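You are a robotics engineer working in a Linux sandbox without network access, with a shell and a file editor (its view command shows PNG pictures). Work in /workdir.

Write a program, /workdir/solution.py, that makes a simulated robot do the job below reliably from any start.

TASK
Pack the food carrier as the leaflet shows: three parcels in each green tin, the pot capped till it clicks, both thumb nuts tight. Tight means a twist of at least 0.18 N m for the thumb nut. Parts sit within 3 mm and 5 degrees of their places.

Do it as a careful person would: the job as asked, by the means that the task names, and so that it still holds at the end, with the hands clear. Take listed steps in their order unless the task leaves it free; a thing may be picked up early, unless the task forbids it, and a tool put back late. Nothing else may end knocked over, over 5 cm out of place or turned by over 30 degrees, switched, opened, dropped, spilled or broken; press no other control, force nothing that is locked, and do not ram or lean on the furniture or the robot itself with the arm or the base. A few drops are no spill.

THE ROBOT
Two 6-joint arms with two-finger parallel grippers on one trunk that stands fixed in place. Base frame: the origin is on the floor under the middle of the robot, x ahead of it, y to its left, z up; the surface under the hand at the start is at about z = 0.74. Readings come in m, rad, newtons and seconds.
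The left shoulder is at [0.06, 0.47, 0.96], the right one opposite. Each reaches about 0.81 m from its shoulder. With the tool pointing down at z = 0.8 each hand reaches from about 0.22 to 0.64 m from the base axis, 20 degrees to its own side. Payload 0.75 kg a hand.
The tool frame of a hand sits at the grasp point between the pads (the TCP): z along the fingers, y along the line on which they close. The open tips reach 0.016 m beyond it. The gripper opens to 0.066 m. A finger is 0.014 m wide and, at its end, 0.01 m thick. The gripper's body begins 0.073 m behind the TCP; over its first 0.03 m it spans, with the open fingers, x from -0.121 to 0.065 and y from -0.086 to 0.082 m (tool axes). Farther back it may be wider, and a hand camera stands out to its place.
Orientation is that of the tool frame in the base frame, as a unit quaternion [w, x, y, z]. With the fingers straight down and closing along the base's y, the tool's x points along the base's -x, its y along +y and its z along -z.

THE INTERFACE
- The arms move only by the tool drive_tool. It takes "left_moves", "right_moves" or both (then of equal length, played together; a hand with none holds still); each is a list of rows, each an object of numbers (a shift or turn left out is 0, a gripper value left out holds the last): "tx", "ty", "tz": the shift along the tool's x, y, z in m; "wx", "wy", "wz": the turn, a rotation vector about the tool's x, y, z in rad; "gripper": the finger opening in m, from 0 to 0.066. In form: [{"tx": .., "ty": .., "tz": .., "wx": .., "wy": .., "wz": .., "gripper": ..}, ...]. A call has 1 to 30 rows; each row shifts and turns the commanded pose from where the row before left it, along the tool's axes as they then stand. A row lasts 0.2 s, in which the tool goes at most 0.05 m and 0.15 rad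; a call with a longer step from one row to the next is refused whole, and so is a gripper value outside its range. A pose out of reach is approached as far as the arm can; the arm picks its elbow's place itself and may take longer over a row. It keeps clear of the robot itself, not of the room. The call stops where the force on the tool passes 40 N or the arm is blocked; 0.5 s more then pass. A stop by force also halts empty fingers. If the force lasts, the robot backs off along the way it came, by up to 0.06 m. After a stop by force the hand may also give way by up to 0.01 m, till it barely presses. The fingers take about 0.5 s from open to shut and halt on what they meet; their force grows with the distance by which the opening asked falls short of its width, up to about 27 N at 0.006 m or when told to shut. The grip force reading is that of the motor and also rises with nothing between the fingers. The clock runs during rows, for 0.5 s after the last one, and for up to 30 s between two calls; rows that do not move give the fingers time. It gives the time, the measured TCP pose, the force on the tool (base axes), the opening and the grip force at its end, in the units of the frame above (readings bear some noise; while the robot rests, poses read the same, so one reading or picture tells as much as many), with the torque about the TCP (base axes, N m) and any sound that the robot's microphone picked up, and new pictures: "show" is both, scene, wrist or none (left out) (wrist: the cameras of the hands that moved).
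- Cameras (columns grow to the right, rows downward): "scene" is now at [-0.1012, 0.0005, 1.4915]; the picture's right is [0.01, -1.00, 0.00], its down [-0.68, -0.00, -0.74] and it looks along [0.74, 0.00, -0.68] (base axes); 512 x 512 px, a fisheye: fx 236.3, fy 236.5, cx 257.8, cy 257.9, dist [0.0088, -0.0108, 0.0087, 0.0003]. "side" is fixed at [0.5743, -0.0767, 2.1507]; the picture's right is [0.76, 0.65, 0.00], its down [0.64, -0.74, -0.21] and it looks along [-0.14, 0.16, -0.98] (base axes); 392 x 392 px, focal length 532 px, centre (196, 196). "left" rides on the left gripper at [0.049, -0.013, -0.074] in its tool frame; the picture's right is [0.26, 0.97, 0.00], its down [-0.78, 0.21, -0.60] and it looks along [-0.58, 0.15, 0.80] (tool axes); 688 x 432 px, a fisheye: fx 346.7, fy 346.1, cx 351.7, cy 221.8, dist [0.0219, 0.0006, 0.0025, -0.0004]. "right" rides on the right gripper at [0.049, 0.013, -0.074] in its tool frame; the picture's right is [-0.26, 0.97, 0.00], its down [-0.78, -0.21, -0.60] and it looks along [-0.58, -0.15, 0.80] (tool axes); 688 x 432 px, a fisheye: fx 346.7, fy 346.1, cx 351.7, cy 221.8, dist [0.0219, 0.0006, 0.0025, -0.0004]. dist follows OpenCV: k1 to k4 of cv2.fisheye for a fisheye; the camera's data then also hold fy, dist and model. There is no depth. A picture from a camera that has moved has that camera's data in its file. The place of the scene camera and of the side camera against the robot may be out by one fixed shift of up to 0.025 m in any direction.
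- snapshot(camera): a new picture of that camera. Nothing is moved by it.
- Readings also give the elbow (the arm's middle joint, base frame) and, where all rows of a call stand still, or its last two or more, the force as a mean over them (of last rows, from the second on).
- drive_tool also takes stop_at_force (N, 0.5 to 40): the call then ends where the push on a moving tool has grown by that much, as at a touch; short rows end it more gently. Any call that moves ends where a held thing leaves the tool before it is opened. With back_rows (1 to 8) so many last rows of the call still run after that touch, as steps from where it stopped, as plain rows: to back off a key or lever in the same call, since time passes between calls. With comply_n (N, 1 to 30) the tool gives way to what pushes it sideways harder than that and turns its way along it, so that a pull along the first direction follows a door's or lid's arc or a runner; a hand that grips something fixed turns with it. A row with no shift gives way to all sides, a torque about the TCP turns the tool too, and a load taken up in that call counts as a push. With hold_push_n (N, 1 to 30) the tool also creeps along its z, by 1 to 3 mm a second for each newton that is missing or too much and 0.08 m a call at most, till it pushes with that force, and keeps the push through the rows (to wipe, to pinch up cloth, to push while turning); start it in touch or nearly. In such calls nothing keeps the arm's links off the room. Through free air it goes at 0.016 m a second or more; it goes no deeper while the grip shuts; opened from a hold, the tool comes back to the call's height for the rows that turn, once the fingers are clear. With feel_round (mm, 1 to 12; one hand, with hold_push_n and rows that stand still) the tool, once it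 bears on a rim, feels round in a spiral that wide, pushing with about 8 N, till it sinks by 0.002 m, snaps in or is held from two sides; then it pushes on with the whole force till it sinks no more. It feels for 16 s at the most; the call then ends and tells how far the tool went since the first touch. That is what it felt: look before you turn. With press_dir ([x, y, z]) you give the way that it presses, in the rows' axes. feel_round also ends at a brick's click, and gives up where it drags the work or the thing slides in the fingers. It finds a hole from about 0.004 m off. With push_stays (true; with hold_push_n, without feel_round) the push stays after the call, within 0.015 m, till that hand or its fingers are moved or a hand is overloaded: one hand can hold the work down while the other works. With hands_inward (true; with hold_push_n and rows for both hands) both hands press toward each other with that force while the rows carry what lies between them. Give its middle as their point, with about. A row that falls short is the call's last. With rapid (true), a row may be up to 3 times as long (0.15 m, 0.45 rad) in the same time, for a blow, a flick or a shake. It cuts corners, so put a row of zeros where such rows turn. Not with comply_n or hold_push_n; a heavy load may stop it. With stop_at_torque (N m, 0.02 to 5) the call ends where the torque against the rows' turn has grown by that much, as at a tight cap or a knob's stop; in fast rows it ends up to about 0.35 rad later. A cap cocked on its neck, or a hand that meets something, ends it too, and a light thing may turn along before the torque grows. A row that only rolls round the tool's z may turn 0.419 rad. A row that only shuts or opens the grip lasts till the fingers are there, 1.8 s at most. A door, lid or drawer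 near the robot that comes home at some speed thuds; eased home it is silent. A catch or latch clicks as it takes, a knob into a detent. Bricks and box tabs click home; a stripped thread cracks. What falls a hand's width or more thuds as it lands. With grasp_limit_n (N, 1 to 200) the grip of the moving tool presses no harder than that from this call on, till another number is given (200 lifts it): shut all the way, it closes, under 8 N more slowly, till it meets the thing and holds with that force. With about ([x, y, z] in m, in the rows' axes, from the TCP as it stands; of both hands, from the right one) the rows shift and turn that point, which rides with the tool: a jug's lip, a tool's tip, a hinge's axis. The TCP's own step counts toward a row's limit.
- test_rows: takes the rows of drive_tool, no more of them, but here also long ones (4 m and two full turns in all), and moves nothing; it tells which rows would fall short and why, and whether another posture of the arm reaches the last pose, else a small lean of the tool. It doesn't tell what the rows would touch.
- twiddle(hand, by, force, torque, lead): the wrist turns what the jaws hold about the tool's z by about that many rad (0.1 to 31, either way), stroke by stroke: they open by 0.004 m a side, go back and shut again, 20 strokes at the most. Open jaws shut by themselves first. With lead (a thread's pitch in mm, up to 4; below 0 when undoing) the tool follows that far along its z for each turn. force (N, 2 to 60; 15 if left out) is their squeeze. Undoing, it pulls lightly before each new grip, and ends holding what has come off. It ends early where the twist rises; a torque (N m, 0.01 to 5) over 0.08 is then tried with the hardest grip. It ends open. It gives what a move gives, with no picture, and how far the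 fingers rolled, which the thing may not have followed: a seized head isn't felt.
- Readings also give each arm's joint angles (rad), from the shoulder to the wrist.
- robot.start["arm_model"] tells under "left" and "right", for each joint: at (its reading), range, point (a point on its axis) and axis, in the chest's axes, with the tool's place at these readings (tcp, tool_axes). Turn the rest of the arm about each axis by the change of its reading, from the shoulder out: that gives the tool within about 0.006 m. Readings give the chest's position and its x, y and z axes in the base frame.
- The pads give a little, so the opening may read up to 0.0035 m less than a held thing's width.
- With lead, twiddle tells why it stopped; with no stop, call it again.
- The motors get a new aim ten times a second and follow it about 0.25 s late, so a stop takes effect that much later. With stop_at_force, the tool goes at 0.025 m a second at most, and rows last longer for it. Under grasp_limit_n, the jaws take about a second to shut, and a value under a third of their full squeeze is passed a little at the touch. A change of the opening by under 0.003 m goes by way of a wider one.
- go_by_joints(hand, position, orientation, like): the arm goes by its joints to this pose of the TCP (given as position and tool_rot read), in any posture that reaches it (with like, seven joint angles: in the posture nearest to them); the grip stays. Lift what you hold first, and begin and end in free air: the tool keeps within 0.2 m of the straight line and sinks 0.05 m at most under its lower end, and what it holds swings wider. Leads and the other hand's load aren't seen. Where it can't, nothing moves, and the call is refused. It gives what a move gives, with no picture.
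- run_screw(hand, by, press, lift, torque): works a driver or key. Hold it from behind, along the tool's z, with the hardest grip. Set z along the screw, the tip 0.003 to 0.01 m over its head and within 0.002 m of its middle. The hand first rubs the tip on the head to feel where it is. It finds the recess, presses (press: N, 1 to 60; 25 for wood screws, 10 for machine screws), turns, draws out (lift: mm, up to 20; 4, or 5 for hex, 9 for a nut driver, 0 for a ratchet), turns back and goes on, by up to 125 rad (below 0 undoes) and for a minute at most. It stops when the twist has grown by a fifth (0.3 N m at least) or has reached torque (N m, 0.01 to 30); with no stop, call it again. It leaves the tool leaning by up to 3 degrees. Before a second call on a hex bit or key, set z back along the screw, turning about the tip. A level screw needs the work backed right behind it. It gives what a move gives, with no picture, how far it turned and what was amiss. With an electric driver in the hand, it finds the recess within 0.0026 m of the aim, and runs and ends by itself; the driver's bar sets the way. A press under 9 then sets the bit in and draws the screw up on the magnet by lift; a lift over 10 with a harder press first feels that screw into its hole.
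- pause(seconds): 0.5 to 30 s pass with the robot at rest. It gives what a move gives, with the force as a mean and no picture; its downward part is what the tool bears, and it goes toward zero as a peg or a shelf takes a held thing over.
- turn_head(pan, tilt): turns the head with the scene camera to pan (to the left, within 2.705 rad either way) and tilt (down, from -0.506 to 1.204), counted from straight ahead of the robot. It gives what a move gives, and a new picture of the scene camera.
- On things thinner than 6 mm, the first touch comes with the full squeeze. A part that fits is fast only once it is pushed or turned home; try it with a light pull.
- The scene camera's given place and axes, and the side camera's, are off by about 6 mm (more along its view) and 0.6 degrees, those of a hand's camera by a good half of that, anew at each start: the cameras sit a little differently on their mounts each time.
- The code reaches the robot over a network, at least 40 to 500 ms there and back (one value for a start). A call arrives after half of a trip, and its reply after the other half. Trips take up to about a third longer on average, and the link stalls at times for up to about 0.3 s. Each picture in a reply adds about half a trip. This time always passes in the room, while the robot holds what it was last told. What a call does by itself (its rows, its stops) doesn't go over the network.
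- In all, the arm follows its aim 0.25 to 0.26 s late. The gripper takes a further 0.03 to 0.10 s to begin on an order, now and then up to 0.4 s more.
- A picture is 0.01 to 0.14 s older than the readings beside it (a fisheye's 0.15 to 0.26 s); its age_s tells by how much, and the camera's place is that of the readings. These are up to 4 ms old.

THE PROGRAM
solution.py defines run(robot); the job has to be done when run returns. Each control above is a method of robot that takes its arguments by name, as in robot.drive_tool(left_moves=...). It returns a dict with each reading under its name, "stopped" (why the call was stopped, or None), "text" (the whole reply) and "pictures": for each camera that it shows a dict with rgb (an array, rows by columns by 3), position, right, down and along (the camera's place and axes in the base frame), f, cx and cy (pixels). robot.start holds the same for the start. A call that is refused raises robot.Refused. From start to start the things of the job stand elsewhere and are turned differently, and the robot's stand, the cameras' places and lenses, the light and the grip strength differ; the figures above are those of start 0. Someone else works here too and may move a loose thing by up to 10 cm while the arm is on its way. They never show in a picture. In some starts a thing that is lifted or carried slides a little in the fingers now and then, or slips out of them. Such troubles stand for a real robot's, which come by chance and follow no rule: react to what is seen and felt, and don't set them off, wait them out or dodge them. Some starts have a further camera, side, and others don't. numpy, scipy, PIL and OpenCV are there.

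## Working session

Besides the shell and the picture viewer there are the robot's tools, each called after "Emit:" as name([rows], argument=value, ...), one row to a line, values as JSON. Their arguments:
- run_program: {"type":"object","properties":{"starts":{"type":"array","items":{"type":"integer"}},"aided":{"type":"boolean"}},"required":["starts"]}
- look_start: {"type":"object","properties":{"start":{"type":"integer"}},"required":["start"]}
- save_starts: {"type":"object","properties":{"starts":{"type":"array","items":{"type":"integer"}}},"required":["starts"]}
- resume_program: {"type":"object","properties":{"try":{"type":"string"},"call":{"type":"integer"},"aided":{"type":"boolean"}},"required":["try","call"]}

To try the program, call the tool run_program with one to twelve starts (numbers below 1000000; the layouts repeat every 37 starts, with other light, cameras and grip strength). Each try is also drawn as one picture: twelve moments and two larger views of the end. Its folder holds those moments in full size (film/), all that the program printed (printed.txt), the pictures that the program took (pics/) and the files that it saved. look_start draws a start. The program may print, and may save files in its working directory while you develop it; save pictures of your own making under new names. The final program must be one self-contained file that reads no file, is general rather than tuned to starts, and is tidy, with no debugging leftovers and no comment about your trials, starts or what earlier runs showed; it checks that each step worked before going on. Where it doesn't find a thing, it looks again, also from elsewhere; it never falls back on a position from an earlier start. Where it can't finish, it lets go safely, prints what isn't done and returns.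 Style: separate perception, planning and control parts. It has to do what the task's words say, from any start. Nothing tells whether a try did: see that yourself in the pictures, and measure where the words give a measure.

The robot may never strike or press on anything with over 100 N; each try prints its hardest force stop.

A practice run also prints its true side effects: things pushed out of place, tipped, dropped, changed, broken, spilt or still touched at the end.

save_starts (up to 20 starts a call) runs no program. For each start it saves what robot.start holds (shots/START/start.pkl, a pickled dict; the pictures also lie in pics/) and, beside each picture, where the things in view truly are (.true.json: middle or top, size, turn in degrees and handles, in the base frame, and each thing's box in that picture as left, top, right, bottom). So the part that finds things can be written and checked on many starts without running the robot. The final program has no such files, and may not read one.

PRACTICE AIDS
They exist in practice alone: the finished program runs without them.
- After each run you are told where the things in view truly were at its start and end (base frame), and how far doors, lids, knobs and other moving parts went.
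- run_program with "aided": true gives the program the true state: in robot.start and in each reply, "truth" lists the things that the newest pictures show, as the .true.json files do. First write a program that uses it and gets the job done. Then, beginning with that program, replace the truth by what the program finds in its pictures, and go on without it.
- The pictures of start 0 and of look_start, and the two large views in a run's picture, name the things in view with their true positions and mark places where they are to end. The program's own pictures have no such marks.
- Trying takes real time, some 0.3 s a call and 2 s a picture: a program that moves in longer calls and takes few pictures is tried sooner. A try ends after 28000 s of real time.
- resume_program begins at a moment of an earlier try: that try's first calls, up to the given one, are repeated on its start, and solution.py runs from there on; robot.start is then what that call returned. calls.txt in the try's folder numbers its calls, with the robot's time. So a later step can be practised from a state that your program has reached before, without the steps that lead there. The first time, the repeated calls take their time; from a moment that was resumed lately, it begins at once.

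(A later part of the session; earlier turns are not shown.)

```bash
cd /workdir; mkdir -p dev; cat > dev/base.py <<'E'
import numpy as np, cv2, pickle
from scipy.spatial.transform import Rotation as Rot

def qR(q): return Rot.from_quat([q[1],q[2],q[3],q[0]]).as_matrix()
def Rq(R):
    x,y,z,w=Rot.from_matrix(R).as_quat(); return [float(w),float(x),float(y),float(z)]
DOWN=np.diag([-1.,1.,-1.])
def Rz(a): return Rot.from_rotvec([0,0,a]).as_matrix()
def Ry(a): return Rot.from_rotvec([0,a,0]).as_matrix()
def Rx(a): return Rot.from_rotvec([a,0,0]).as_matrix()
def down(yaw=0,pitch=0): return Rz(np.radians(yaw))@Ry(-np.radians(pitch))@DOWN

class Arm:
    def __init__(s,robot,name):
        s.robot=robot; s.name=name; s.last=robot.start
        s.p,s.R=s.meas()
    def meas(s): return np.array(s.last[s.name+'_position']),qR(s.last[s.name+'_tool_rot'])
    def rows(s,p,R,step=0.04,astep=0.14,grip=None):
        p=np.array(p,float)
        w=Rot.from_matrix(s.R.T@R).as_rotvec()
        n=max(1,int(np.ceil(max(np.linalg.norm(p-s.p)/step,np.linalg.norm(w)/astep))))
        out=[];Rc=s.R.copy()
        for i in range(n):
            t=Rc.T@((p-s.p)/n)
            r=dict(tx=t[0],ty=t[1],tz=t[2],wx=w[0]/n,wy=w[1]/n,wz=w[2]/n)
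            r={k:float(v) for k,v in r.items()}
            if grip is not None: r['gripper']=grip
            out.append(r); Rc=Rc@Rot.from_rotvec(w/n).as_matrix()
        s.p,s.R=p,R
        return out
    def go(s,p,R=None,step=0.04,grip=None,show=None,rest=0,**kw):
        if R is None: R=s.R
        rows=s.rows(p,R,step,grip=grip)+[{}]*rest
        while rows:
            part,rows=rows[:30],rows[30:]
            k=dict(kw)
            if show and not rows: k['show']=show
            s.last=s.robot.drive_tool(**{s.name+'_moves':part},**k)
        mp,mR=s.meas()
        print(s.name,'cmd',np.round(s.p,4),'err mm',np.round((mp-s.p)*1e3,1),'deg',np.round(np.degrees(Rot.from_matrix(mR@s.R.T).as_rotvec()),1),'F',s.last[s.name+'_force'],'w',s.last[s.name+'_grip_width'],'stop',s.last['stopped'],'t',s.last['time_s'])
        return s.last
E
cat > dev/e1.py <<'E'
def run(robot):
    L=Arm(robot,'left'); R=Arm(robot,'right')
    print([k for k in dir(robot) if not k.startswith('_')])
    print(robot.start.keys())
    r=R.go([0.33,-0.3,1.0],down(0))
    print(r['text'])
    for y in (0.33,0.23,0.13):
        L.go([0.47,y,0.99],down(-15,25),rest=2,show='wrist')
    for y in (0.13,0.23,0.33):
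        L.go([0.52,y,0.88],down(-15,15),rest=2,show='wrist')
    print(L.last['text'])
    L.go([0.45,0.33,0.95],down(0,0))
    L.go([0.47,0.31,0.84],down(0,0),rest=2,show='wrist')
    L.go([0.51,0.54,0.86],down(0,0),rest=2,show='wrist')
    L.go([0.40,0.40,0.95],down(0,0))
    L.go([0.30,0.28,0.93],down(0,0),rest=2,show='both')
    R.go([0.47,0.0,0.85],down(0,0),rest=2,show='wrist')
    R.go([0.43,-0.12,0.79],down(0,0),rest=2,show='wrist')
    R.go([0.60,-0.12,0.80],down(0,0),rest=2,show='wrist')
    R.go([0.32,-0.14,0.80],down(0,0),rest=2,show='wrist')
E
cat dev/base.py dev/e1.py > solution.py
```

```text
(no output)
```

Emit:
run_program(starts=[0], aided=true)

```text
start 0: the program ran to its end; ended at 32 s after 16 calls; force stops 0; side effects: none; picture: runs/003_start0/film.png
truly, at the start (base frame, m): carrier frame middle [0.296, 0.281, 0.809], turned -85.0 degrees; ribbed tin middle [0.272, 0.543, 0.759], turned -92.0 degrees; steamed leaf parcel middle [0.254, 0.042, 0.753], turned -117.0 degrees; steamed leaf parcel middle [0.344, 0.043, 0.753], turned 21.0 degrees; steamed leaf parcel middle [0.514, -0.208, 0.749], turned 55.0 degrees; ribbed tin middle [0.51, 0.54, 0.759], turned -168.0 degrees; steamed leaf parcel middle [0.433, -0.254, 0.749], turned -77.0 degrees; steamed leaf parcel middle [0.262, -0.232, 0.749], turned -134.0 degrees; steamed leaf parcel middle [0.523, -0.105, 0.749], turned 131.0 degrees; sauce tin middle [0.464, 0.313, 0.759], turned -90.0 degrees; chilli paste pot middle [0.617, -0.115, 0.753], turned -65.0 degrees; carrier lid middle [0.486, 0.075, 0.762], turned -90.0 degrees; pot cap middle [0.315, -0.14, 0.745], turned -17.0 degrees; thumb nut middle [0.412, -0.138, 0.748], turned 94.0 degrees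; thumb nut middle [0.442, -0.092, 0.748], turned -108.0 degrees; parcel tray middle [0.293, 0.043, 0.745], turned -95.0 degrees
truly, at the end (base frame, m): carrier frame middle [0.296, 0.281, 0.809], turned -85.0 degrees; ribbed tin middle [0.272, 0.543, 0.759], turned -92.0 degrees; steamed leaf parcel middle [0.254, 0.042, 0.753], turned -117.0 degrees; steamed leaf parcel middle [0.344, 0.043, 0.753], turned 21.0 degrees; steamed leaf parcel middle [0.514, -0.208, 0.749], turned 55.0 degrees; ribbed tin middle [0.51, 0.54, 0.759], turned -168.0 degrees; steamed leaf parcel middle [0.433, -0.254, 0.749], turned -77.0 degrees; steamed leaf parcel middle [0.262, -0.232, 0.749], turned -134.0 degrees; steamed leaf parcel middle [0.523, -0.105, 0.749], turned 131.0 degrees; sauce tin middle [0.464, 0.313, 0.759], turned -90.0 degrees; chilli paste pot middle [0.617, -0.115, 0.753], turned -65.0 degrees; carrier lid middle [0.486, 0.075, 0.762], turned -90.0 degrees; pot cap middle [0.315, -0.14, 0.745], turned -17.0 degrees; thumb nut middle [0.412, -0.138, 0.748], turned 94.0 degrees; thumb nut middle [0.442, -0.092, 0.748], turned -108.0 degrees; parcel tray middle [0.293, 0.043, 0.745], turned -95.0 degrees
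 -1.9] deg [ 0.2 -0.2 -0.1] F [-8.7, 6.4, -2.6] w 0.0658 stop None t 5.7
left cmd [0.47 0.13 0.99] err mm [-1.2  0.8 -1. ] deg [ 0.3 -0.2 -0.2] F [-10.4, 8.7, -3.9] w 0.0658 stop None t 7.5
left cmd [0.52 0.13 0.88] err mm [1.4 0.3 1.5] deg [ 0.5 -0.1 -0. ] F [-13.5, 11.2, -0.4] w 0.0658 stop None t 9.4
left cmd [0.52 0.23 0.88] err mm [ 0.2  1.8 -9.8] deg [0.9 1.  0.1] F [14.7, -8.5, -3.1] w 0.0658 stop None t 11.2
left cmd [0.52 0.33 0.88] err mm [ 0.6 -0.8 -7. ] deg [0.5 1.  0.1] F [13.9, -4.7, -2.7] w 0.0658 stop None t 12.9
time_s: 12.9
left_position: [0.5206, 0.3292, 0.873]
left_tool_rot: [0.12, 0.129, 0.984, -0.014]
left_force: [13.9, -4.7, -2.7]
left_mean force: [13.68, -4.22, -2.84]
left_wrist_torque: [0.18, 0.32, -0.01]
left_grip_width: 0.0658
left_finger_force: 0.1
left_joint angles: [0.302, 0.4, 0.0, 1.679, -0.017, 0.82, 0.051]
left_elbow: [0.2251, 0.4196, 1.2135]
right_position: [0.3298, -0.2988, 0.9994]
right_tool_rot: [-0.004, 0.003, 1.0, 0.003]
right_force: [5.0, 3.8, 1.1]
right_mean force: [5.81, 3.82, 0.57]
right_wrist_torque: [-0.16, 0.06, 0.05]
right_grip_width: 0.066
right_finger_force: 0.0
right_joint angles: [0.559, -0.105, 0.0, 1.897, 0.01, 1.354, 0.562]
right_elbow: [0.0816, -0.458, 1.2646]
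left joints allow a turn about the tool's z of: [2.967, -2.967]
chest position: [0.0001, 0.0, 0.9599]
chest axes: [[1.0, 0.0, 0.0], [0.0, 1.0, 0.0], [0.0, 0.0, 1.0]]
head pan, tilt: [0.005, 0.745]
left cmd [0.45 0.33 0.95] err mm [-2.5 -0.5 -9.3] deg [ 0.6  0.8 -0.2] F [2.6, 0.2, -5.6] w 0.0658 stop None t 14.3
left cmd [0.47 0.31 0.84] err mm [2.8 1.5 3.9] deg [ 0.  -0.5 -0.1] F [0.1, 0.5, 4.0] w 0.0658 stop None t 16.0
left cmd [0.51 0.54 0.86] err mm [-2.6 -0.2 -1.1] deg [-0.5 -0.2  0.2] F [-12.3, -1.6, 0.1] w 0.0658 stop None t 18.3
left cmd [0.4  0.4  0.95] err mm [ 2.  -0.8 -2.4] deg [-0.3  0.  -0.1] F [10.2, -2.4, -0.9] w 0.0658 stop None t 20.1
left cmd [0.3  0.28 0.93] err mm [ 1.6 -0.4 -0.8] deg [0.3 0.  0. ] F [8.8, -6.7, 0.0] w 0.0658 stop None t 21.9
right cmd [0.47 0.   0.85] err mm [-11.5 -25.6  14.8] deg [ 0.2  0.  -0.1] F [-6.5, -8.0, 0.9] w 0.066 stop None t 24.9
right cmd [ 0.43 -0.12  0.79] err mm [-14.9 -26.    5.4] deg [-0.5  0.7 -0.3] F [12.2, 11.2, -4.6] w 0.066 stop None t 27.1
right cmd [ 0.6  -0.12  0.8 ] err mm [-31.  -25.9  17.7] deg [ 0.5 -0.2 -0.3] F [-18.1, -12.0, 4.6] w 0.066 stop None t 28.9
right cmd [ 0.32 -0.14  0.8 ] err mm [-31.8 -25.1   7.8] deg [-0.3  0.3  0. ] F [7.3, 9.5, -5.0] w 0.066 stop None t 31.8
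```

```bash
cd /workdir; ls -R runs/003_start0 | head -80; cat runs/003_start0/calls.txt; head -40 runs/003_start0/printed.txt
```

```text
runs/003_start0:
calls.txt
film
film.png
pics
printed.txt
solution.py

runs/003_start0/film:
00_0s.png
01_6s.png
02_6s.png
03_11s.png
04_11s.png
05_18s.png
06_18s.png
07_22s.png
08_22s.png
09_27s.png
10_27s.png
11_32s.png

runs/003_start0/pics:
000_left.json
000_left.png
000_right.json
000_right.png
000_scene.json
000_scene.png
000_side.json
000_side.png
002_left.json
002_left.png
003_left.json
003_left.png
005_left.json
005_left.png
006_left.json
006_left.png
007_left.json
007_left.png
009_left.json
009_left.png
011_left.json
011_left.png
012_left.json
012_left.png
015_left.json
015_left.png
015_scene.json
015_scene.png
016_right.json
016_right.png
017_right.json
017_right.png
019_right.json
019_right.png
020_right.json
020_right.png
1 2.1 s drive_tool
2 3.9 s drive_tool
3 5.7 s drive_tool
4 7.5 s drive_tool
5 9.4 s drive_tool
6 11.2 s drive_tool
7 12.9 s drive_tool
8 14.3 s drive_tool
9 16.0 s drive_tool
10 18.3 s drive_tool
11 20.1 s drive_tool
12 21.9 s drive_tool
13 24.9 s drive_tool
14 27.1 s drive_tool
15 28.9 s drive_tool
16 31.8 s drive_tool
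['Refused', 'start']
dict_keys(['stopped', 'text', 'time_s', 'left_position', 'left_tool_rot', 'left_force', 'left_wrist_torque', 'left_grip_width', 'left_finger_force', 'left_joint angles', 'left_elbow', 'right_position', 'right_tool_rot', 'right_force', 'right_wrist_torque', 'right_grip_width', 'right_finger_force', 'right_joint angles', 'right_elbow', 'chest position', 'chest axes', 'head pan, tilt', 'truth', 'pictures', 'arm_model'])
right cmd [ 0.33 -0.3   1.  ] err mm [ 1.3  1.9 -0.1] deg [ 0.3  0.5 -0.3] F [8.6, 5.4, 3.1] w 0.066 stop None t 2.1
time_s: 2.1
left_position: [0.4444, 0.3677, 1.0447]
left_tool_rot: [-0.007, 0.002, 1.0, 0.001]
left_force: [-1.5, 0.8, -0.4]
left_wrist_torque: [0.06, -0.07, 0.05]
left_grip_width: 0.0658
left_finger_force: 0.1
left_joint angles: [0.26, 0.14, 0.0, 1.447, 0.002, 1.571, 0.255]
left_elbow: [0.1555, 0.4435, 1.2489]
right_position: [0.3313, -0.2981, 0.9999]
right_tool_rot: [-0.004, 0.003, 1.0, 0.003]
right_force: [8.6, 5.4, 3.1]
right_wrist_torque: [-0.21, 0.24, 0.02]
right_grip_width: 0.066
right_finger_force: 0.2
right_joint angles: [0.56, -0.101, 0.0, 1.89, 0.009, 1.358, 0.562]
right_elbow: [0.0843, -0.4554, 1.2622]
right joints allow a turn about the tool's z of: [2.443, -3.491]
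chest position: [0.0001, 0.0, 0.9599]
chest axes: [[1.0, 0.0, 0.0], [0.0, 1.0, 0.0], [0.0, 0.0, 1.0]]
head pan, tilt: [0.005, 0.745]
left cmd [0.47 0.33 0.99] err mm [ 0.7 -0.2 -5. ] deg [0.3 0.6 0.2] F [12.4, -4.9, 1.5] w 0.0658 stop None t 3.9
left cmd [0.47 0.23 0.99] err mm [-2.8 -0.6 -1.9] deg [ 0.2 -0.2 -0.1] F [-8.7, 6.4, -2.6] w 0.0658 stop None t 5.7
left cmd [0.47 0.13 0.99] err mm [-1.2  0.8 -1. ] deg [ 0.3 -0.2 -0.2] F [-10.4, 8.7, -3.9] w 0.0658 stop None t 7.5
left cmd [0.52 0.13 0.88] err mm [1.4 0.3 1.5] deg [ 0.5 -0.1 -0. ] F [-13.5, 11.2, -0.4] w 0.0658 stop None t 9.4
left cmd [0.52 0.23 0.88] err mm [ 0.2  1.8 -9.8] deg [0.9 1.  0.1] F [14.7, -8.5, -3.1] w 0.0658 stop None t 11.2
left cmd [0.52 0.33 0.88] err mm [ 0.6 -0.8 -7. ] deg [0.5 1.  0.1] F [13.9, -4.7, -2.7] w 0.0658 stop None t 12.9
time_s: 12.9
left_position: [0.5206, 0.3292, 0.873]
left_tool_rot: [0.12, 0.129, 0.984, -0.014]
left_force: [13.9, -4.7, -2.7]
left_mean force: [13.68, -4.22, -2.84]
left_wrist_torque: [0.18, 0.32, -0.01]
left_grip_width: 0.0658
left_finger_force: 0.1
left_joint angles: [0.302, 0.4, 0.0, 1.679, -0.017, 0.82, 0.051]
left_elbow: [0.2251, 0.4196, 1.2135]
```

View /workdir/runs/003_start0/film.png

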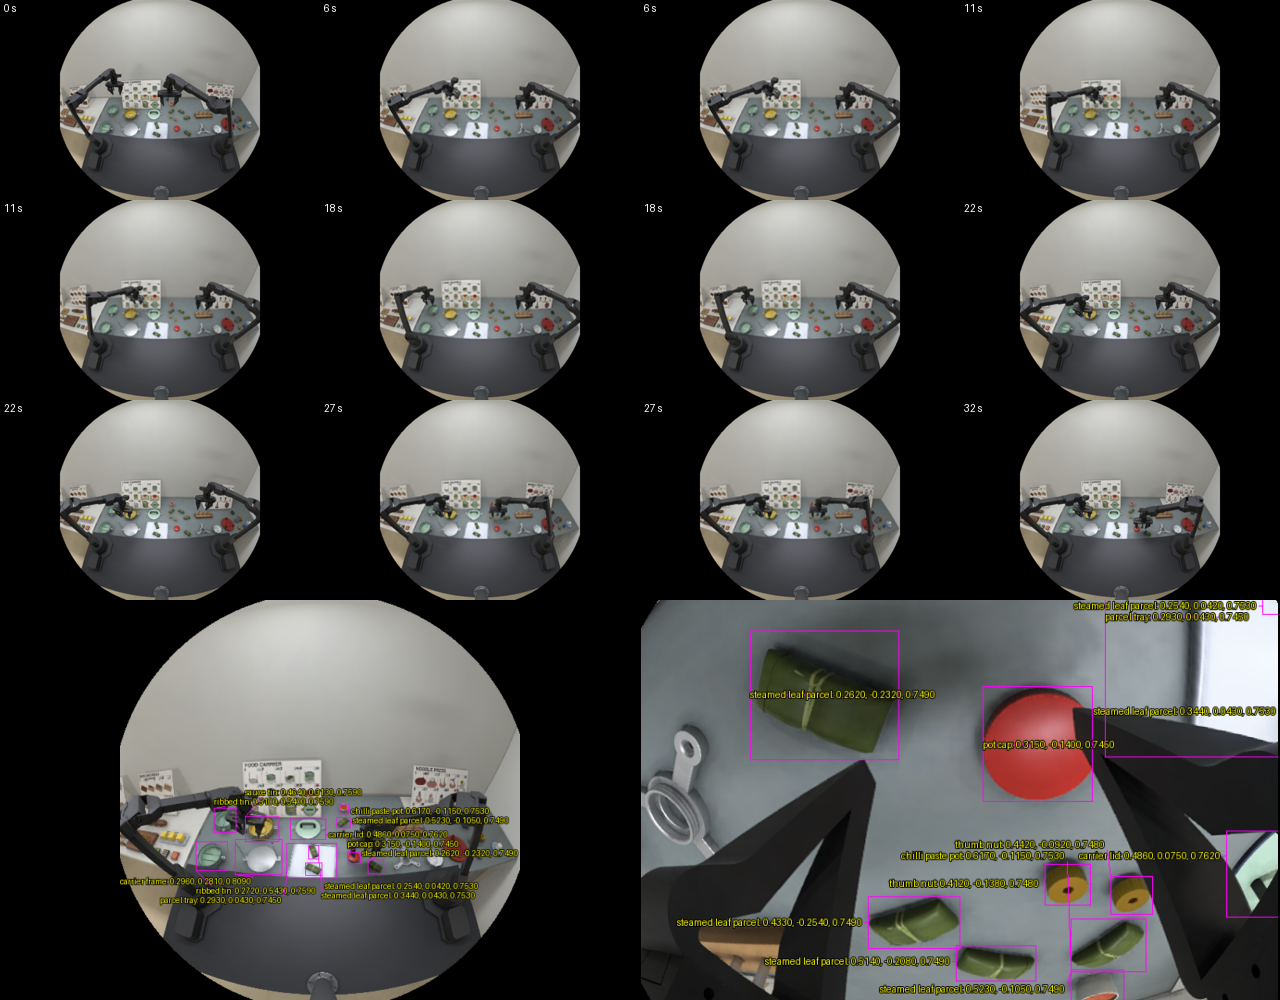

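```bash
cd /workdir; cat > mk.py <<'E'
import sys, cv2, numpy as np
# mk.py out cols scale rot files...
out,cols,sc,rot=sys.argv[1],int(sys.argv[2]),float(sys.argv[3]),int(sys.argv[4])
ims=[]
for f in sys.argv[5:]:
    im=cv2.imread(f)
    if rot: im=im[::-1,::-1].copy()
    im=cv2.resize(im,None,fx=sc,fy=sc,interpolation=cv2.INTER_CUBIC if sc>1 else cv2.INTER_AREA)
    cv2.putText(im,f.split('/')[-1][:-4],(5,15),0,0.5,(0,0,255),1)
    ims.append(im)
H=max(i.shape[0] for i in ims);W=max(i.shape[1] for i in ims)
ims=[np.pad(i,((0,H-i.shape[0]),(0,W-i.shape[1]),(0,0))) for i in ims]
while len(ims)%cols: ims.append(ims[0]*0)
cv2.imwrite(out,np.vstack([np.hstack(ims[i:i+cols]) for i in range(0,len(ims),cols)]))
E
P=runs/003_start0/pics; python3 mk.py v/a.png 2 1.3 1 $P/002_left.png $P/003_left.png $P/005_left.png $P/006_left.png $P/007_left.png $P/009_left.png
```

```text
(no output)
```

View /workdir/v/a.png

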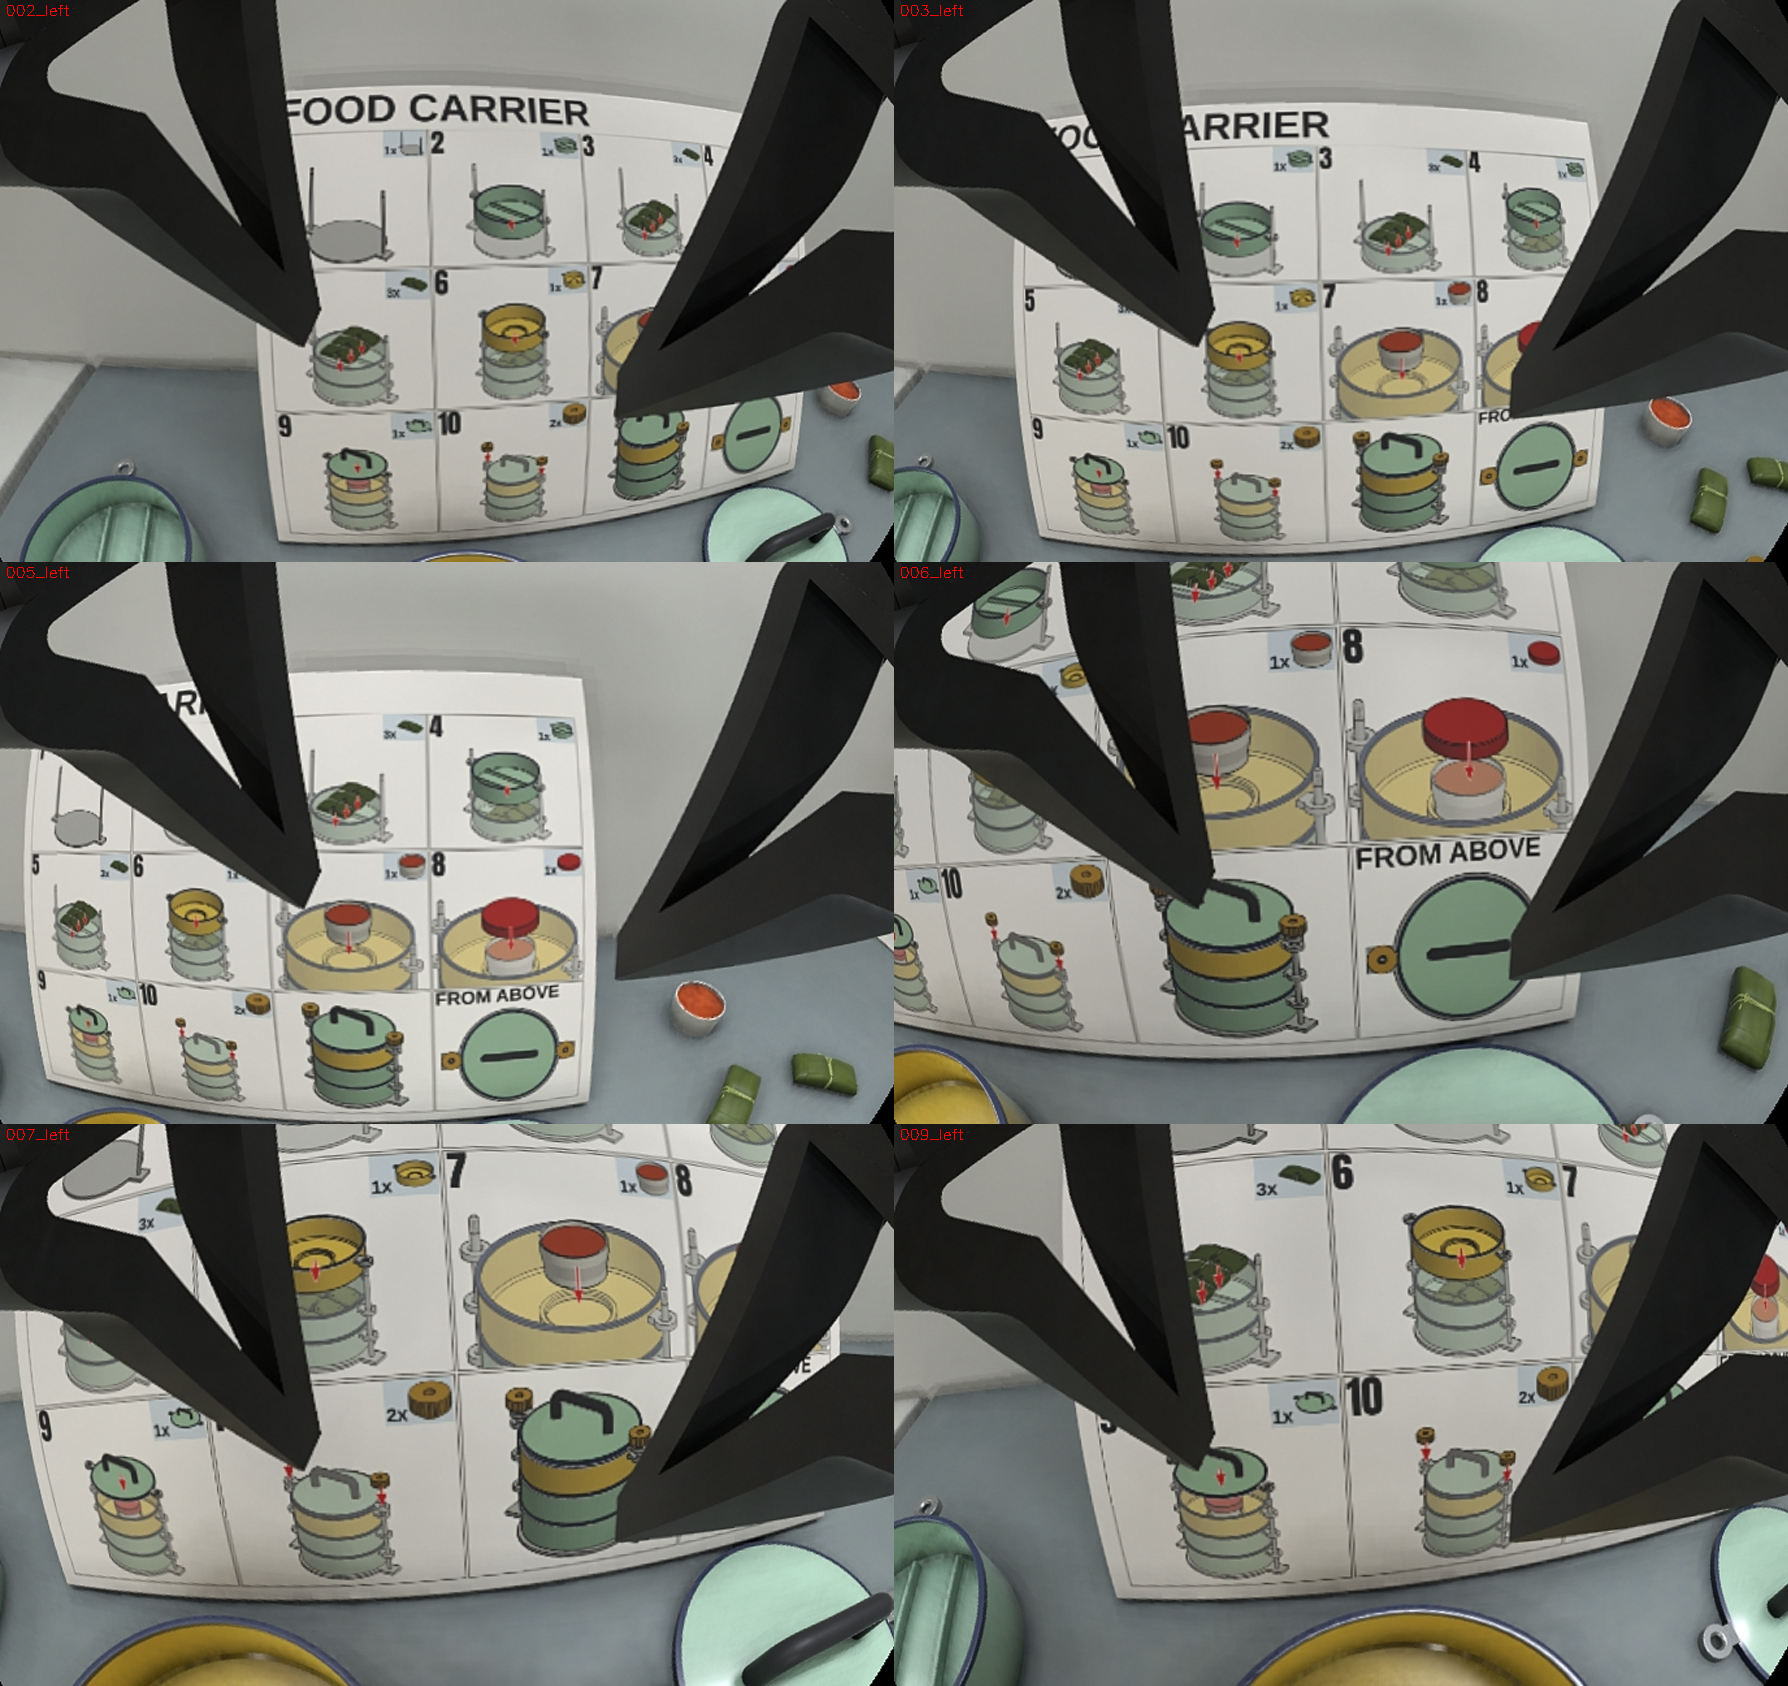

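```bash
cd /workdir; P=runs/003_start0/pics; python3 mk.py v/a.png 2 1.3 1 $P/011_left.png $P/012_left.png $P/015_left.png $P/016_right.png $P/017_right.png $P/019_right.png
```

```text
(no output)
```

View /workdir/v/a.png

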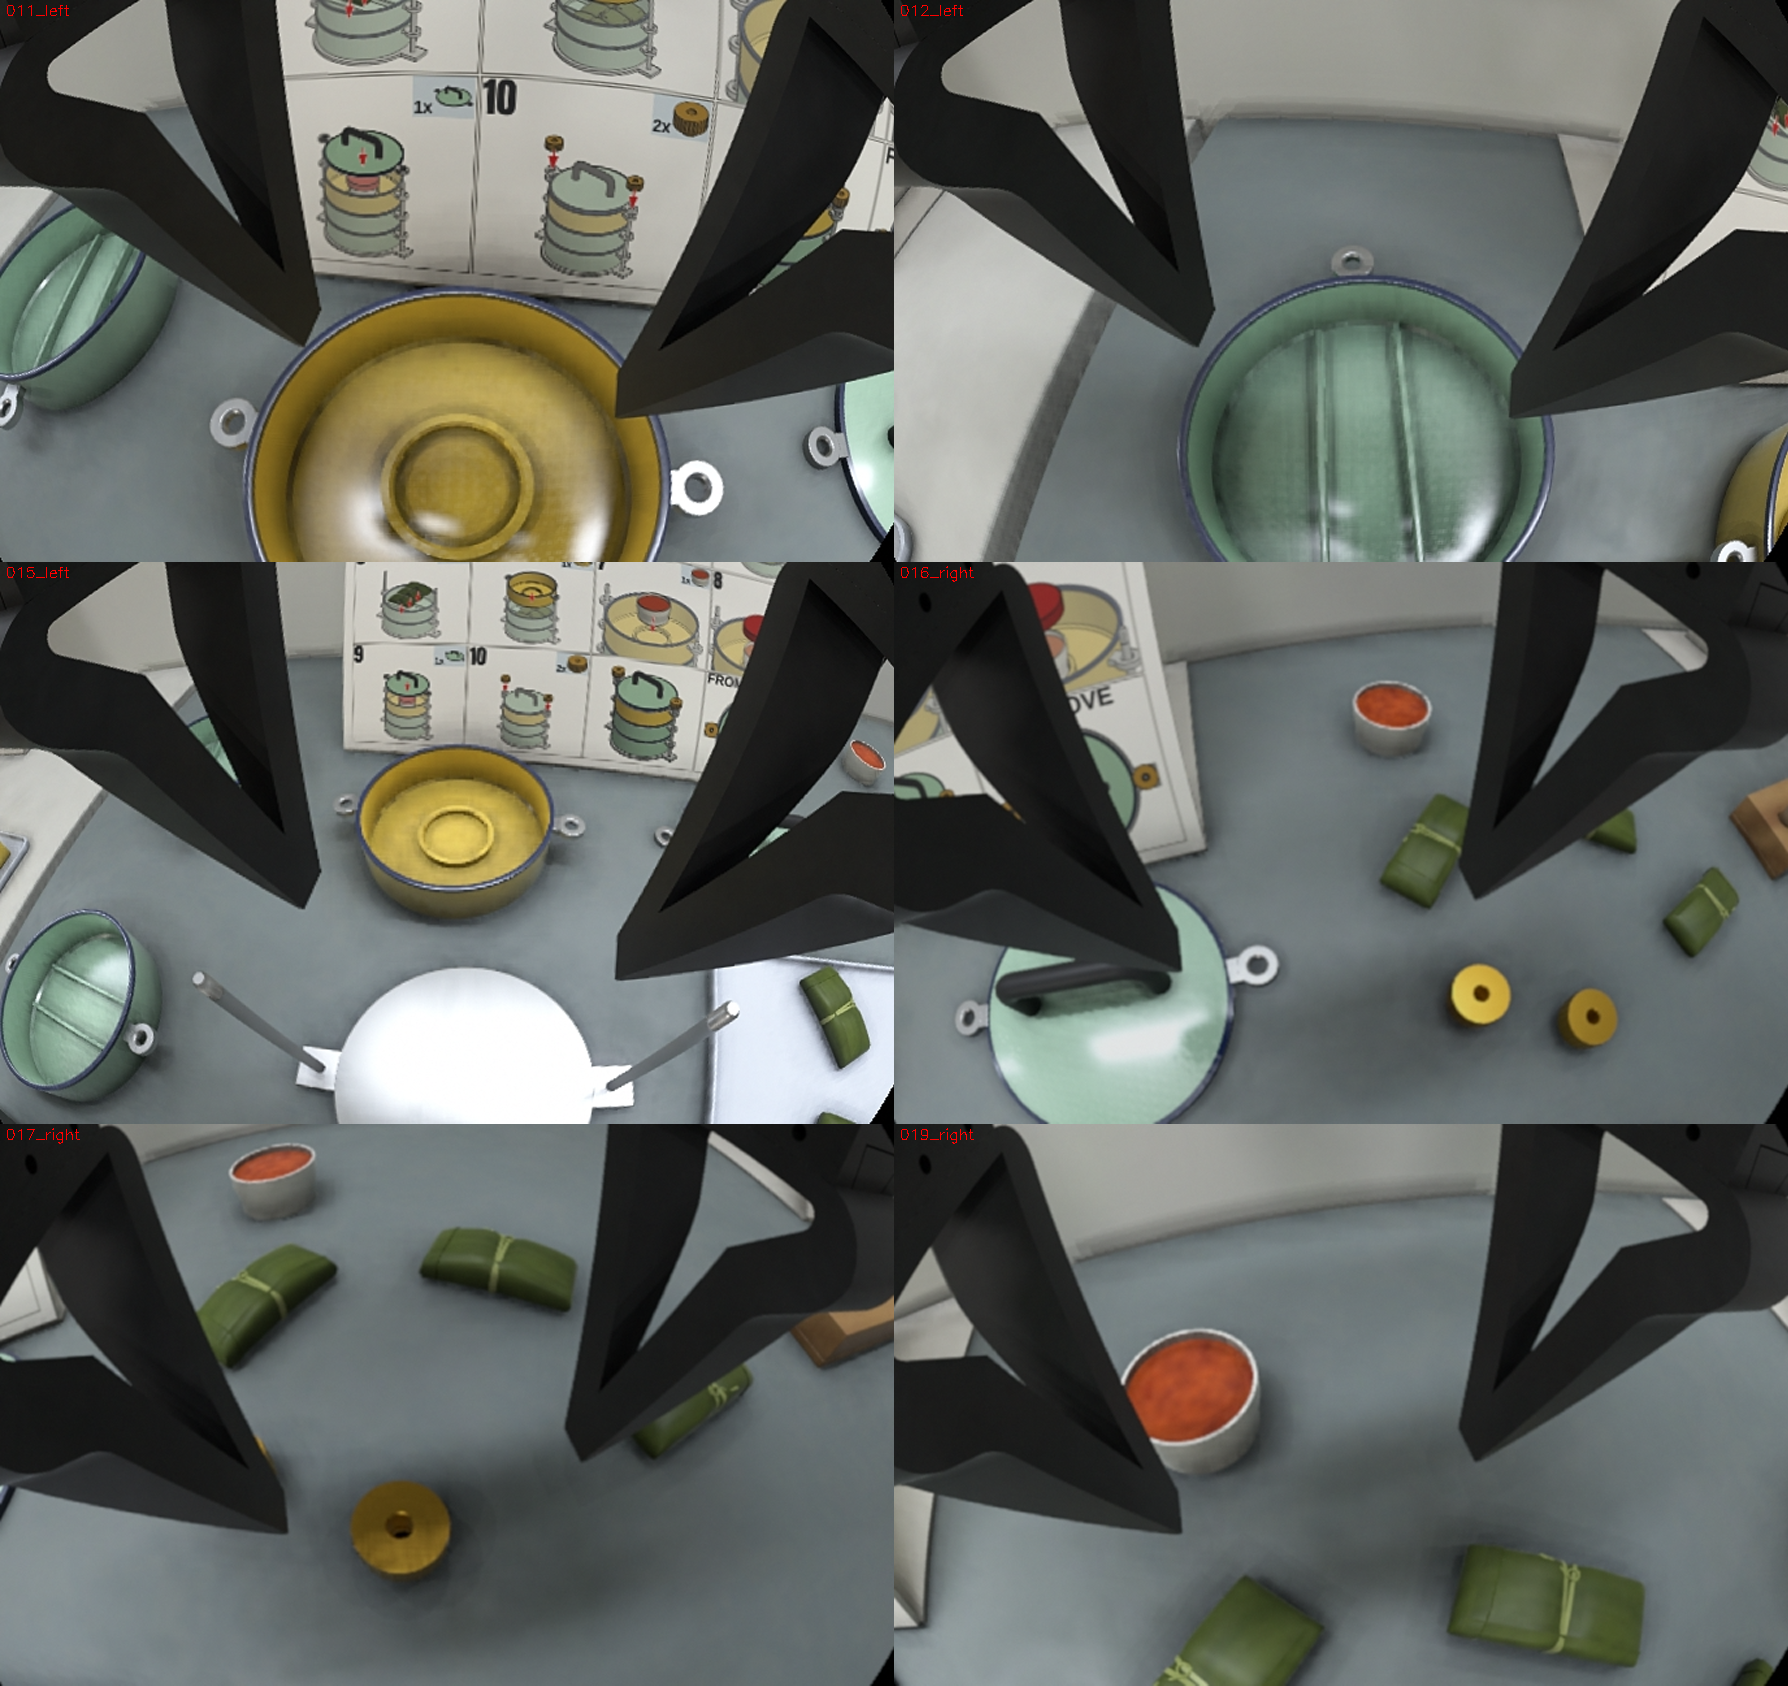

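Emit:
look_start(start=4)

```text
time_s: 0.0
left_position: [0.3267, 0.1348, 1.0229]
left_tool_rot: [-0.004, 0.002, 1.0, 0.006]
left_force: [-0.4, -0.9, 0.3]
left_wrist_torque: [0.02, 0.05, 0.01]
left_grip_width: 0.0657
left_finger_force: 0.0
left_joint angles: [0.899, 0.25, 0.0, 1.367, 0.0, 1.541, 0.895]
left_elbow: [0.1411, 0.365, 1.238]
right_position: [0.2631, -0.1187, 1.077]
right_tool_rot: [-0.004, -0.002, 1.0, -0.007]
right_force: [-0.1, 0.6, -0.5]
right_wrist_torque: [0.01, -0.04, 0.02]
right_grip_width: 0.066
right_finger_force: 0.1
right_joint angles: [1.045, 0.175, 0.0, 1.292, 0.0, 1.693, 1.042]
right_elbow: [0.1131, -0.3733, 1.2463]
chest position: [-0.0, 0.0001, 0.9599]
chest axes: [[1.0, 0.0, 0.0], [0.0, 1.0, 0.0], [0.0, 0.0, 1.0]]
head pan, tilt: [0.164, 0.531]
pictures: runs/004_start4/pics/000_scene.png, runs/004_start4/pics/000_right.png, runs/004_start4/pics/000_left.png, runs/004_start4/pics/000_side.png
```

View /workdir/runs/004_start4/pics/000_side.png

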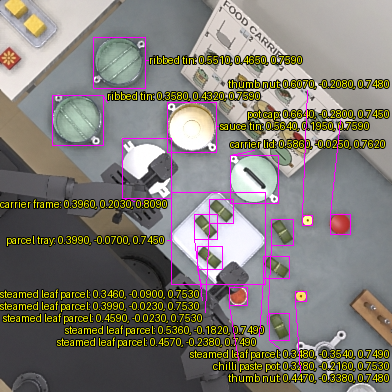

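```bash
cd /workdir; python3 - <<'E'
import pickle, numpy as np, json
np.set_printoptions(precision=4,suppress=True,linewidth=200)
from scipy.spatial.transform import Rotation as Rot
def qR(q): return Rot.from_quat([q[1],q[2],q[3],q[0]]).as_matrix()
for s in range(0,12):
    st=pickle.load(open(f'shots/{s}/start.pkl','rb'))
    for h in ('left','right'):
        p=st['pictures'][h]; R=qR(st[h+'_tool_rot']); t=np.array(st[h+'_position'])
        print(s,h,R.T@(p['position']-t),R.T@p['right'],R.T@p['along'],p['f'],p['cx'],p['cy'],p['dist'],p['rgb'].shape, st['arm_model'][h]['point'][1])
    p=st['pictures']['scene']; print('   scene',p['position'],p['f'],p['rgb'].shape); p=st['pictures']['side']; print('   side',p['position'],p['f'],p['rgb'].shape)
import glob
keys=set()
for f in glob.glob('shots/*/pics/*.true.json'):
    for t in json.load(open(f))['things']:
        keys|={(t['name'],tuple(t['size']),tuple(sorted(t)))}
for k in sorted(keys): print(k)
E
```

```text
0 left [ 0.0473 -0.0131 -0.0747] [ 0.2562  0.9667 -0.    ] [-0.5765  0.1528  0.8027] 346.7 351.7 221.8 [ 0.0219  0.0006  0.0025 -0.0004] (432, 688, 3) [0.06, 0.47, 0.0]
0 right [ 0.0476  0.0131 -0.0744] [-0.2573  0.9663 -0.0003] [-0.5759 -0.1531  0.8031] 346.7 351.7 221.8 [ 0.0219  0.0006  0.0025 -0.0004] (432, 688, 3) [0.06, -0.47, 0.0]
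   scene [-0.1012  0.0005  1.4915] 236.3 (512, 512, 3)
   side [ 0.5743 -0.0767  2.1507] 532.1 (392, 392, 3)
1 left [ 0.0478 -0.0143 -0.0749] [0.2559 0.9667 0.001 ] [-0.5769  0.1518  0.8026] 346.7 351.7 221.8 [ 0.0219  0.0006  0.0025 -0.0004] (432, 688, 3) [0.06, 0.47, 0.0]
1 right [ 0.045   0.012  -0.0709] [-0.2571  0.9663 -0.    ] [-0.5757 -0.1532  0.8032] 346.7 351.7 221.8 [ 0.0219  0.0006  0.0025 -0.0004] (432, 688, 3) [0.06, -0.47, 0.0]
   scene [-0.14    0.0033  1.4514] 236.3 (512, 512, 3)
   side [0.11  0.144 1.813] 382.2 (392, 392, 3)
2 left [ 0.0474 -0.0122 -0.075 ] [ 0.256   0.9667 -0.0008] [-0.5759  0.1532  0.803 ] 346.7 351.7 221.8 [ 0.0219  0.0006  0.0025 -0.0004] (432, 688, 3) [0.06, 0.47, 0.0]
2 right [ 0.0482  0.0138 -0.0744] [-0.257   0.9664  0.0004] [-0.5756 -0.1534  0.8033] 346.7 351.7 221.8 [ 0.0219  0.0006  0.0025 -0.0004] (432, 688, 3) [0.06, -0.47, 0.0]
   scene [-0.1331  0.0243  1.4592] 236.3 (512, 512, 3)
   side [0.0408 0.1186 1.8066] 362.5 (392, 392, 3)
3 left [ 0.0503 -0.0129 -0.075 ] [ 0.2572  0.9664 -0.0013] [-0.5765  0.1544  0.8024] 346.7 351.7 221.8 [ 0.0219  0.0006  0.0025 -0.0004] (432, 688, 3) [0.06, 0.47, 0.0]
3 right [ 0.0498  0.0122 -0.0745] [-0.2559  0.9667 -0.0007] [-0.5764 -0.1521  0.8029] 346.7 351.7 221.8 [ 0.0219  0.0006  0.0025 -0.0004] (432, 688, 3) [0.06, -0.47, 0.0]
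   scene [-0.1041  0.0121  1.4879] 236.3 (512, 512, 3)
   side [0.6181 0.308  2.1538] 511.4 (392, 392, 3)
4 left [ 0.0489 -0.0139 -0.0749] [ 0.2573  0.9663 -0.0005] [-0.576   0.1538  0.8029] 346.7 351.7 221.8 [ 0.0219  0.0006  0.0025 -0.0004] (432, 688, 3) [0.06, 0.47, 0.0]
4 right [ 0.0485  0.012  -0.0741] [-0.2557  0.9667 -0.0004] [-0.577  -0.1523  0.8024] 346.7 351.7 221.8 [ 0.0219  0.0006  0.0025 -0.0004] (432, 688, 3) [0.06, -0.47, 0.0]
   scene [-0.0917  0.0191  1.5154] 236.3 (512, 512, 3)
   side [ 0.3743 -0.0099  2.1918] 522.6 (392, 392, 3)
5 left [ 0.0489 -0.014  -0.0745] [0.256  0.9667 0.0014] [-0.5761  0.1514  0.8032] 346.7 351.7 221.8 [ 0.0219  0.0006  0.0025 -0.0004] (432, 688, 3) [0.06, 0.47, 0.0]
5 right [ 0.0483  0.0118 -0.0743] [-0.256   0.9667  0.0001] [-0.575  -0.1524  0.8037] 346.7 351.7 221.8 [ 0.0219  0.0006  0.0025 -0.0004] (432, 688, 3) [0.06, -0.47, 0.0]
   scene [-0.1141  0.0504  1.4912] 236.3 (512, 512, 3)
   side [-0.0519  0.0964  2.1451] 481.2 (392, 392, 3)
6 left [ 0.05   -0.0129 -0.0749] [0.2555 0.9668 0.0008] [-0.578   0.1521  0.8016] 346.7 351.7 221.8 [ 0.0219  0.0006  0.0025 -0.0004] (432, 688, 3) [0.06, 0.47, 0.0]
6 right [ 0.0497  0.0122 -0.0746] [-0.2569  0.9665 -0.001 ] [-0.5774 -0.1526  0.8021] 346.7 351.7 221.8 [ 0.0219  0.0006  0.0025 -0.0004] (432, 688, 3) [0.06, -0.47, 0.0]
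   scene [-0.1328  0.0127  1.4572] 236.3 (512, 512, 3)
   side [0.1256 0.1909 1.8117] 329.0 (392, 392, 3)
7 left [ 0.0477 -0.0123 -0.0749] [ 0.2575  0.9663 -0.0006] [-0.5762  0.1539  0.8026] 346.7 351.7 221.8 [ 0.0219  0.0006  0.0025 -0.0004] (432, 688, 3) [0.06, 0.47, 0.0]
7 right [ 0.0483  0.0138 -0.0744] [-0.2554  0.9669  0.0007] [-0.5775 -0.1531  0.8019] 346.7 351.7 221.8 [ 0.0219  0.0006  0.0025 -0.0004] (432, 688, 3) [0.06, -0.47, 0.0]
   scene [-0.1027  0.0036  1.4891] 236.3 (512, 512, 3)
   side [0.018  0.1783 1.9435] 434.9 (392, 392, 3)
8 left [ 0.0474 -0.0129 -0.0748] [ 0.2569  0.9665 -0.0016] [-0.5765  0.1547  0.8023] 346.7 351.7 221.8 [ 0.0219  0.0006  0.0025 -0.0004] (432, 688, 3) [0.06, 0.47, 0.0]
8 right [ 0.0477  0.0135 -0.0744] [-0.2568  0.9665 -0.0011] [-0.5761 -0.1522  0.8031] 346.7 351.7 221.8 [ 0.0219  0.0006  0.0025 -0.0004] (432, 688, 3) [0.06, -0.47, 0.0]
   scene [-0.1461  0.0283  1.4514] 236.3 (512, 512, 3)
   side [0.158  0.0623 1.8618] 375.8 (392, 392, 3)
9 left [ 0.0486 -0.0142 -0.0747] [ 0.2555  0.9668 -0.0002] [-0.578   0.1531  0.8016] 346.7 351.7 221.8 [ 0.0219  0.0006  0.0025 -0.0004] (432, 688, 3) [0.06, 0.47, 0.0]
9 right [ 0.0473  0.0117 -0.0732] [-0.2558  0.9668 -0.0011] [-0.5791 -0.1523  0.801 ] 346.7 351.7 221.8 [ 0.0219  0.0006  0.0025 -0.0004] (432, 688, 3) [0.06, -0.47, 0.0]
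   scene [-0.1018 -0.0295  1.4976] 236.3 (512, 512, 3)
   side [0.6451 0.3156 1.7628] 394.5 (392, 392, 3)
10 left [ 0.05   -0.0133 -0.0749] [0.2551 0.967  0.0001] [-0.5765  0.152   0.8029] 346.7 351.7 221.8 [ 0.0219  0.0006  0.0025 -0.0004] (432, 688, 3) [0.06, 0.47, 0.0]
10 right [ 0.0494  0.012  -0.0746] [-0.2578  0.9662 -0.0012] [-0.576  -0.1526  0.803 ] 346.7 351.7 221.8 [ 0.0219  0.0006  0.0025 -0.0004] (432, 688, 3) [0.06, -0.47, 0.0]
   scene [-0.1067  0.043   1.4973] 236.3 (512, 512, 3)
   side [0.4822 0.2188 1.8626] 354.1 (392, 392, 3)
11 left [ 0.0476 -0.0117 -0.0746] [ 0.2566  0.9665 -0.    ] [-0.5763  0.153   0.8028] 346.7 351.7 221.8 [ 0.0219  0.0006  0.0025 -0.0004] (432, 688, 3) [0.06, 0.47, 0.0]
11 right [ 0.0486  0.0141 -0.0744] [-0.2569  0.9664  0.0001] [-0.5758 -0.1532  0.8031] 346.7 351.7 221.8 [ 0.0219  0.0006  0.0025 -0.0004] (432, 688, 3) [0.06, -0.47, 0.0]
   scene [-0.1253  0.0253  1.466 ] 236.3 (512, 512, 3)
   side [0.6447 0.0512 1.7835] 381.5 (392, 392, 3)
('carrier frame', (0.184, 0.14, 0.138), ('box', 'centre', 'foot_top_z', 'name', 'size', 'tilt', 'yaw'))
('carrier frame', (0.184, 0.14, 0.138), ('centre', 'foot_top_z', 'name', 'size', 'tilt', 'yaw'))
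('carrier lid', (0.177, 0.132, 0.044), ('box', 'centre', 'foot_top_z', 'name', 'size', 'tilt', 'yaw'))
('carrier lid', (0.177, 0.132, 0.044), ('centre', 'foot_top_z', 'name', 'size', 'tilt', 'yaw'))
('chilli paste pot', (0.048, 0.048, 0.026), ('box', 'centre', 'foot_top_z', 'name', 'size', 'tilt', 'yaw'))
('chilli paste pot', (0.048, 0.048, 0.026), ('centre', 'foot_top_z', 'name', 'size', 'tilt', 'yaw'))
('leaflet', (0.42, 0.193, 0.265), ('box', 'centre', 'foot_top_z', 'name', 'size', 'tilt', 'yaw'))
('parcel tray', (0.2, 0.185, 0.01), ('box', 'centre', 'foot_top_z', 'name', 'size', 'tilt', 'yaw'))
('pot cap', (0.055, 0.055, 0.01), ('box', 'centre', 'foot_top_z', 'name', 'size', 'tilt', 'yaw'))
('pot cap', (0.055, 0.055, 0.01), ('centre', 'foot_top_z', 'name', 'size', 'tilt', 'yaw'))
('press spindle', (0.026, 0.026, 0.055), ('box', 'centre', 'foot_top_z', 'name', 'size', 'tilt', 'yaw'))
('press spindle', (0.026, 0.026, 0.055), ('centre', 'foot_top_z', 'name', 'size', 'tilt', 'yaw'))
('ribbed tin', (0.177, 0.134, 0.038), ('box', 'centre', 'foot_top_z', 'name', 'size', 'tilt', 'yaw'))
('ribbed tin', (0.177, 0.134, 0.038), ('centre', 'foot_top_z', 'name', 'size', 'tilt', 'yaw'))
('sauce tin', (0.177, 0.134, 0.038), ('box', 'centre', 'foot_top_z', 'name', 'size', 'tilt', 'yaw'))
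('sauce tin', (0.177, 0.134, 0.038), ('centre', 'foot_top_z', 'name', 'size', 'tilt', 'yaw'))
('steamed leaf parcel', (0.066, 0.029, 0.017), ('box', 'centre', 'foot_top_z', 'name', 'size', 'tilt', 'yaw'))
('steamed leaf parcel', (0.066, 0.029, 0.017), ('centre', 'foot_top_z', 'name', 'size', 'tilt', 'yaw'))
('thumb nut', (0.026, 0.025, 0.016), ('box', 'centre', 'foot_top_z', 'name', 'size', 'tilt', 'yaw'))
('thumb nut', (0.026, 0.025, 0.016), ('centre', 'foot_top_z', 'name', 'size', 'tilt', 'yaw'))
```

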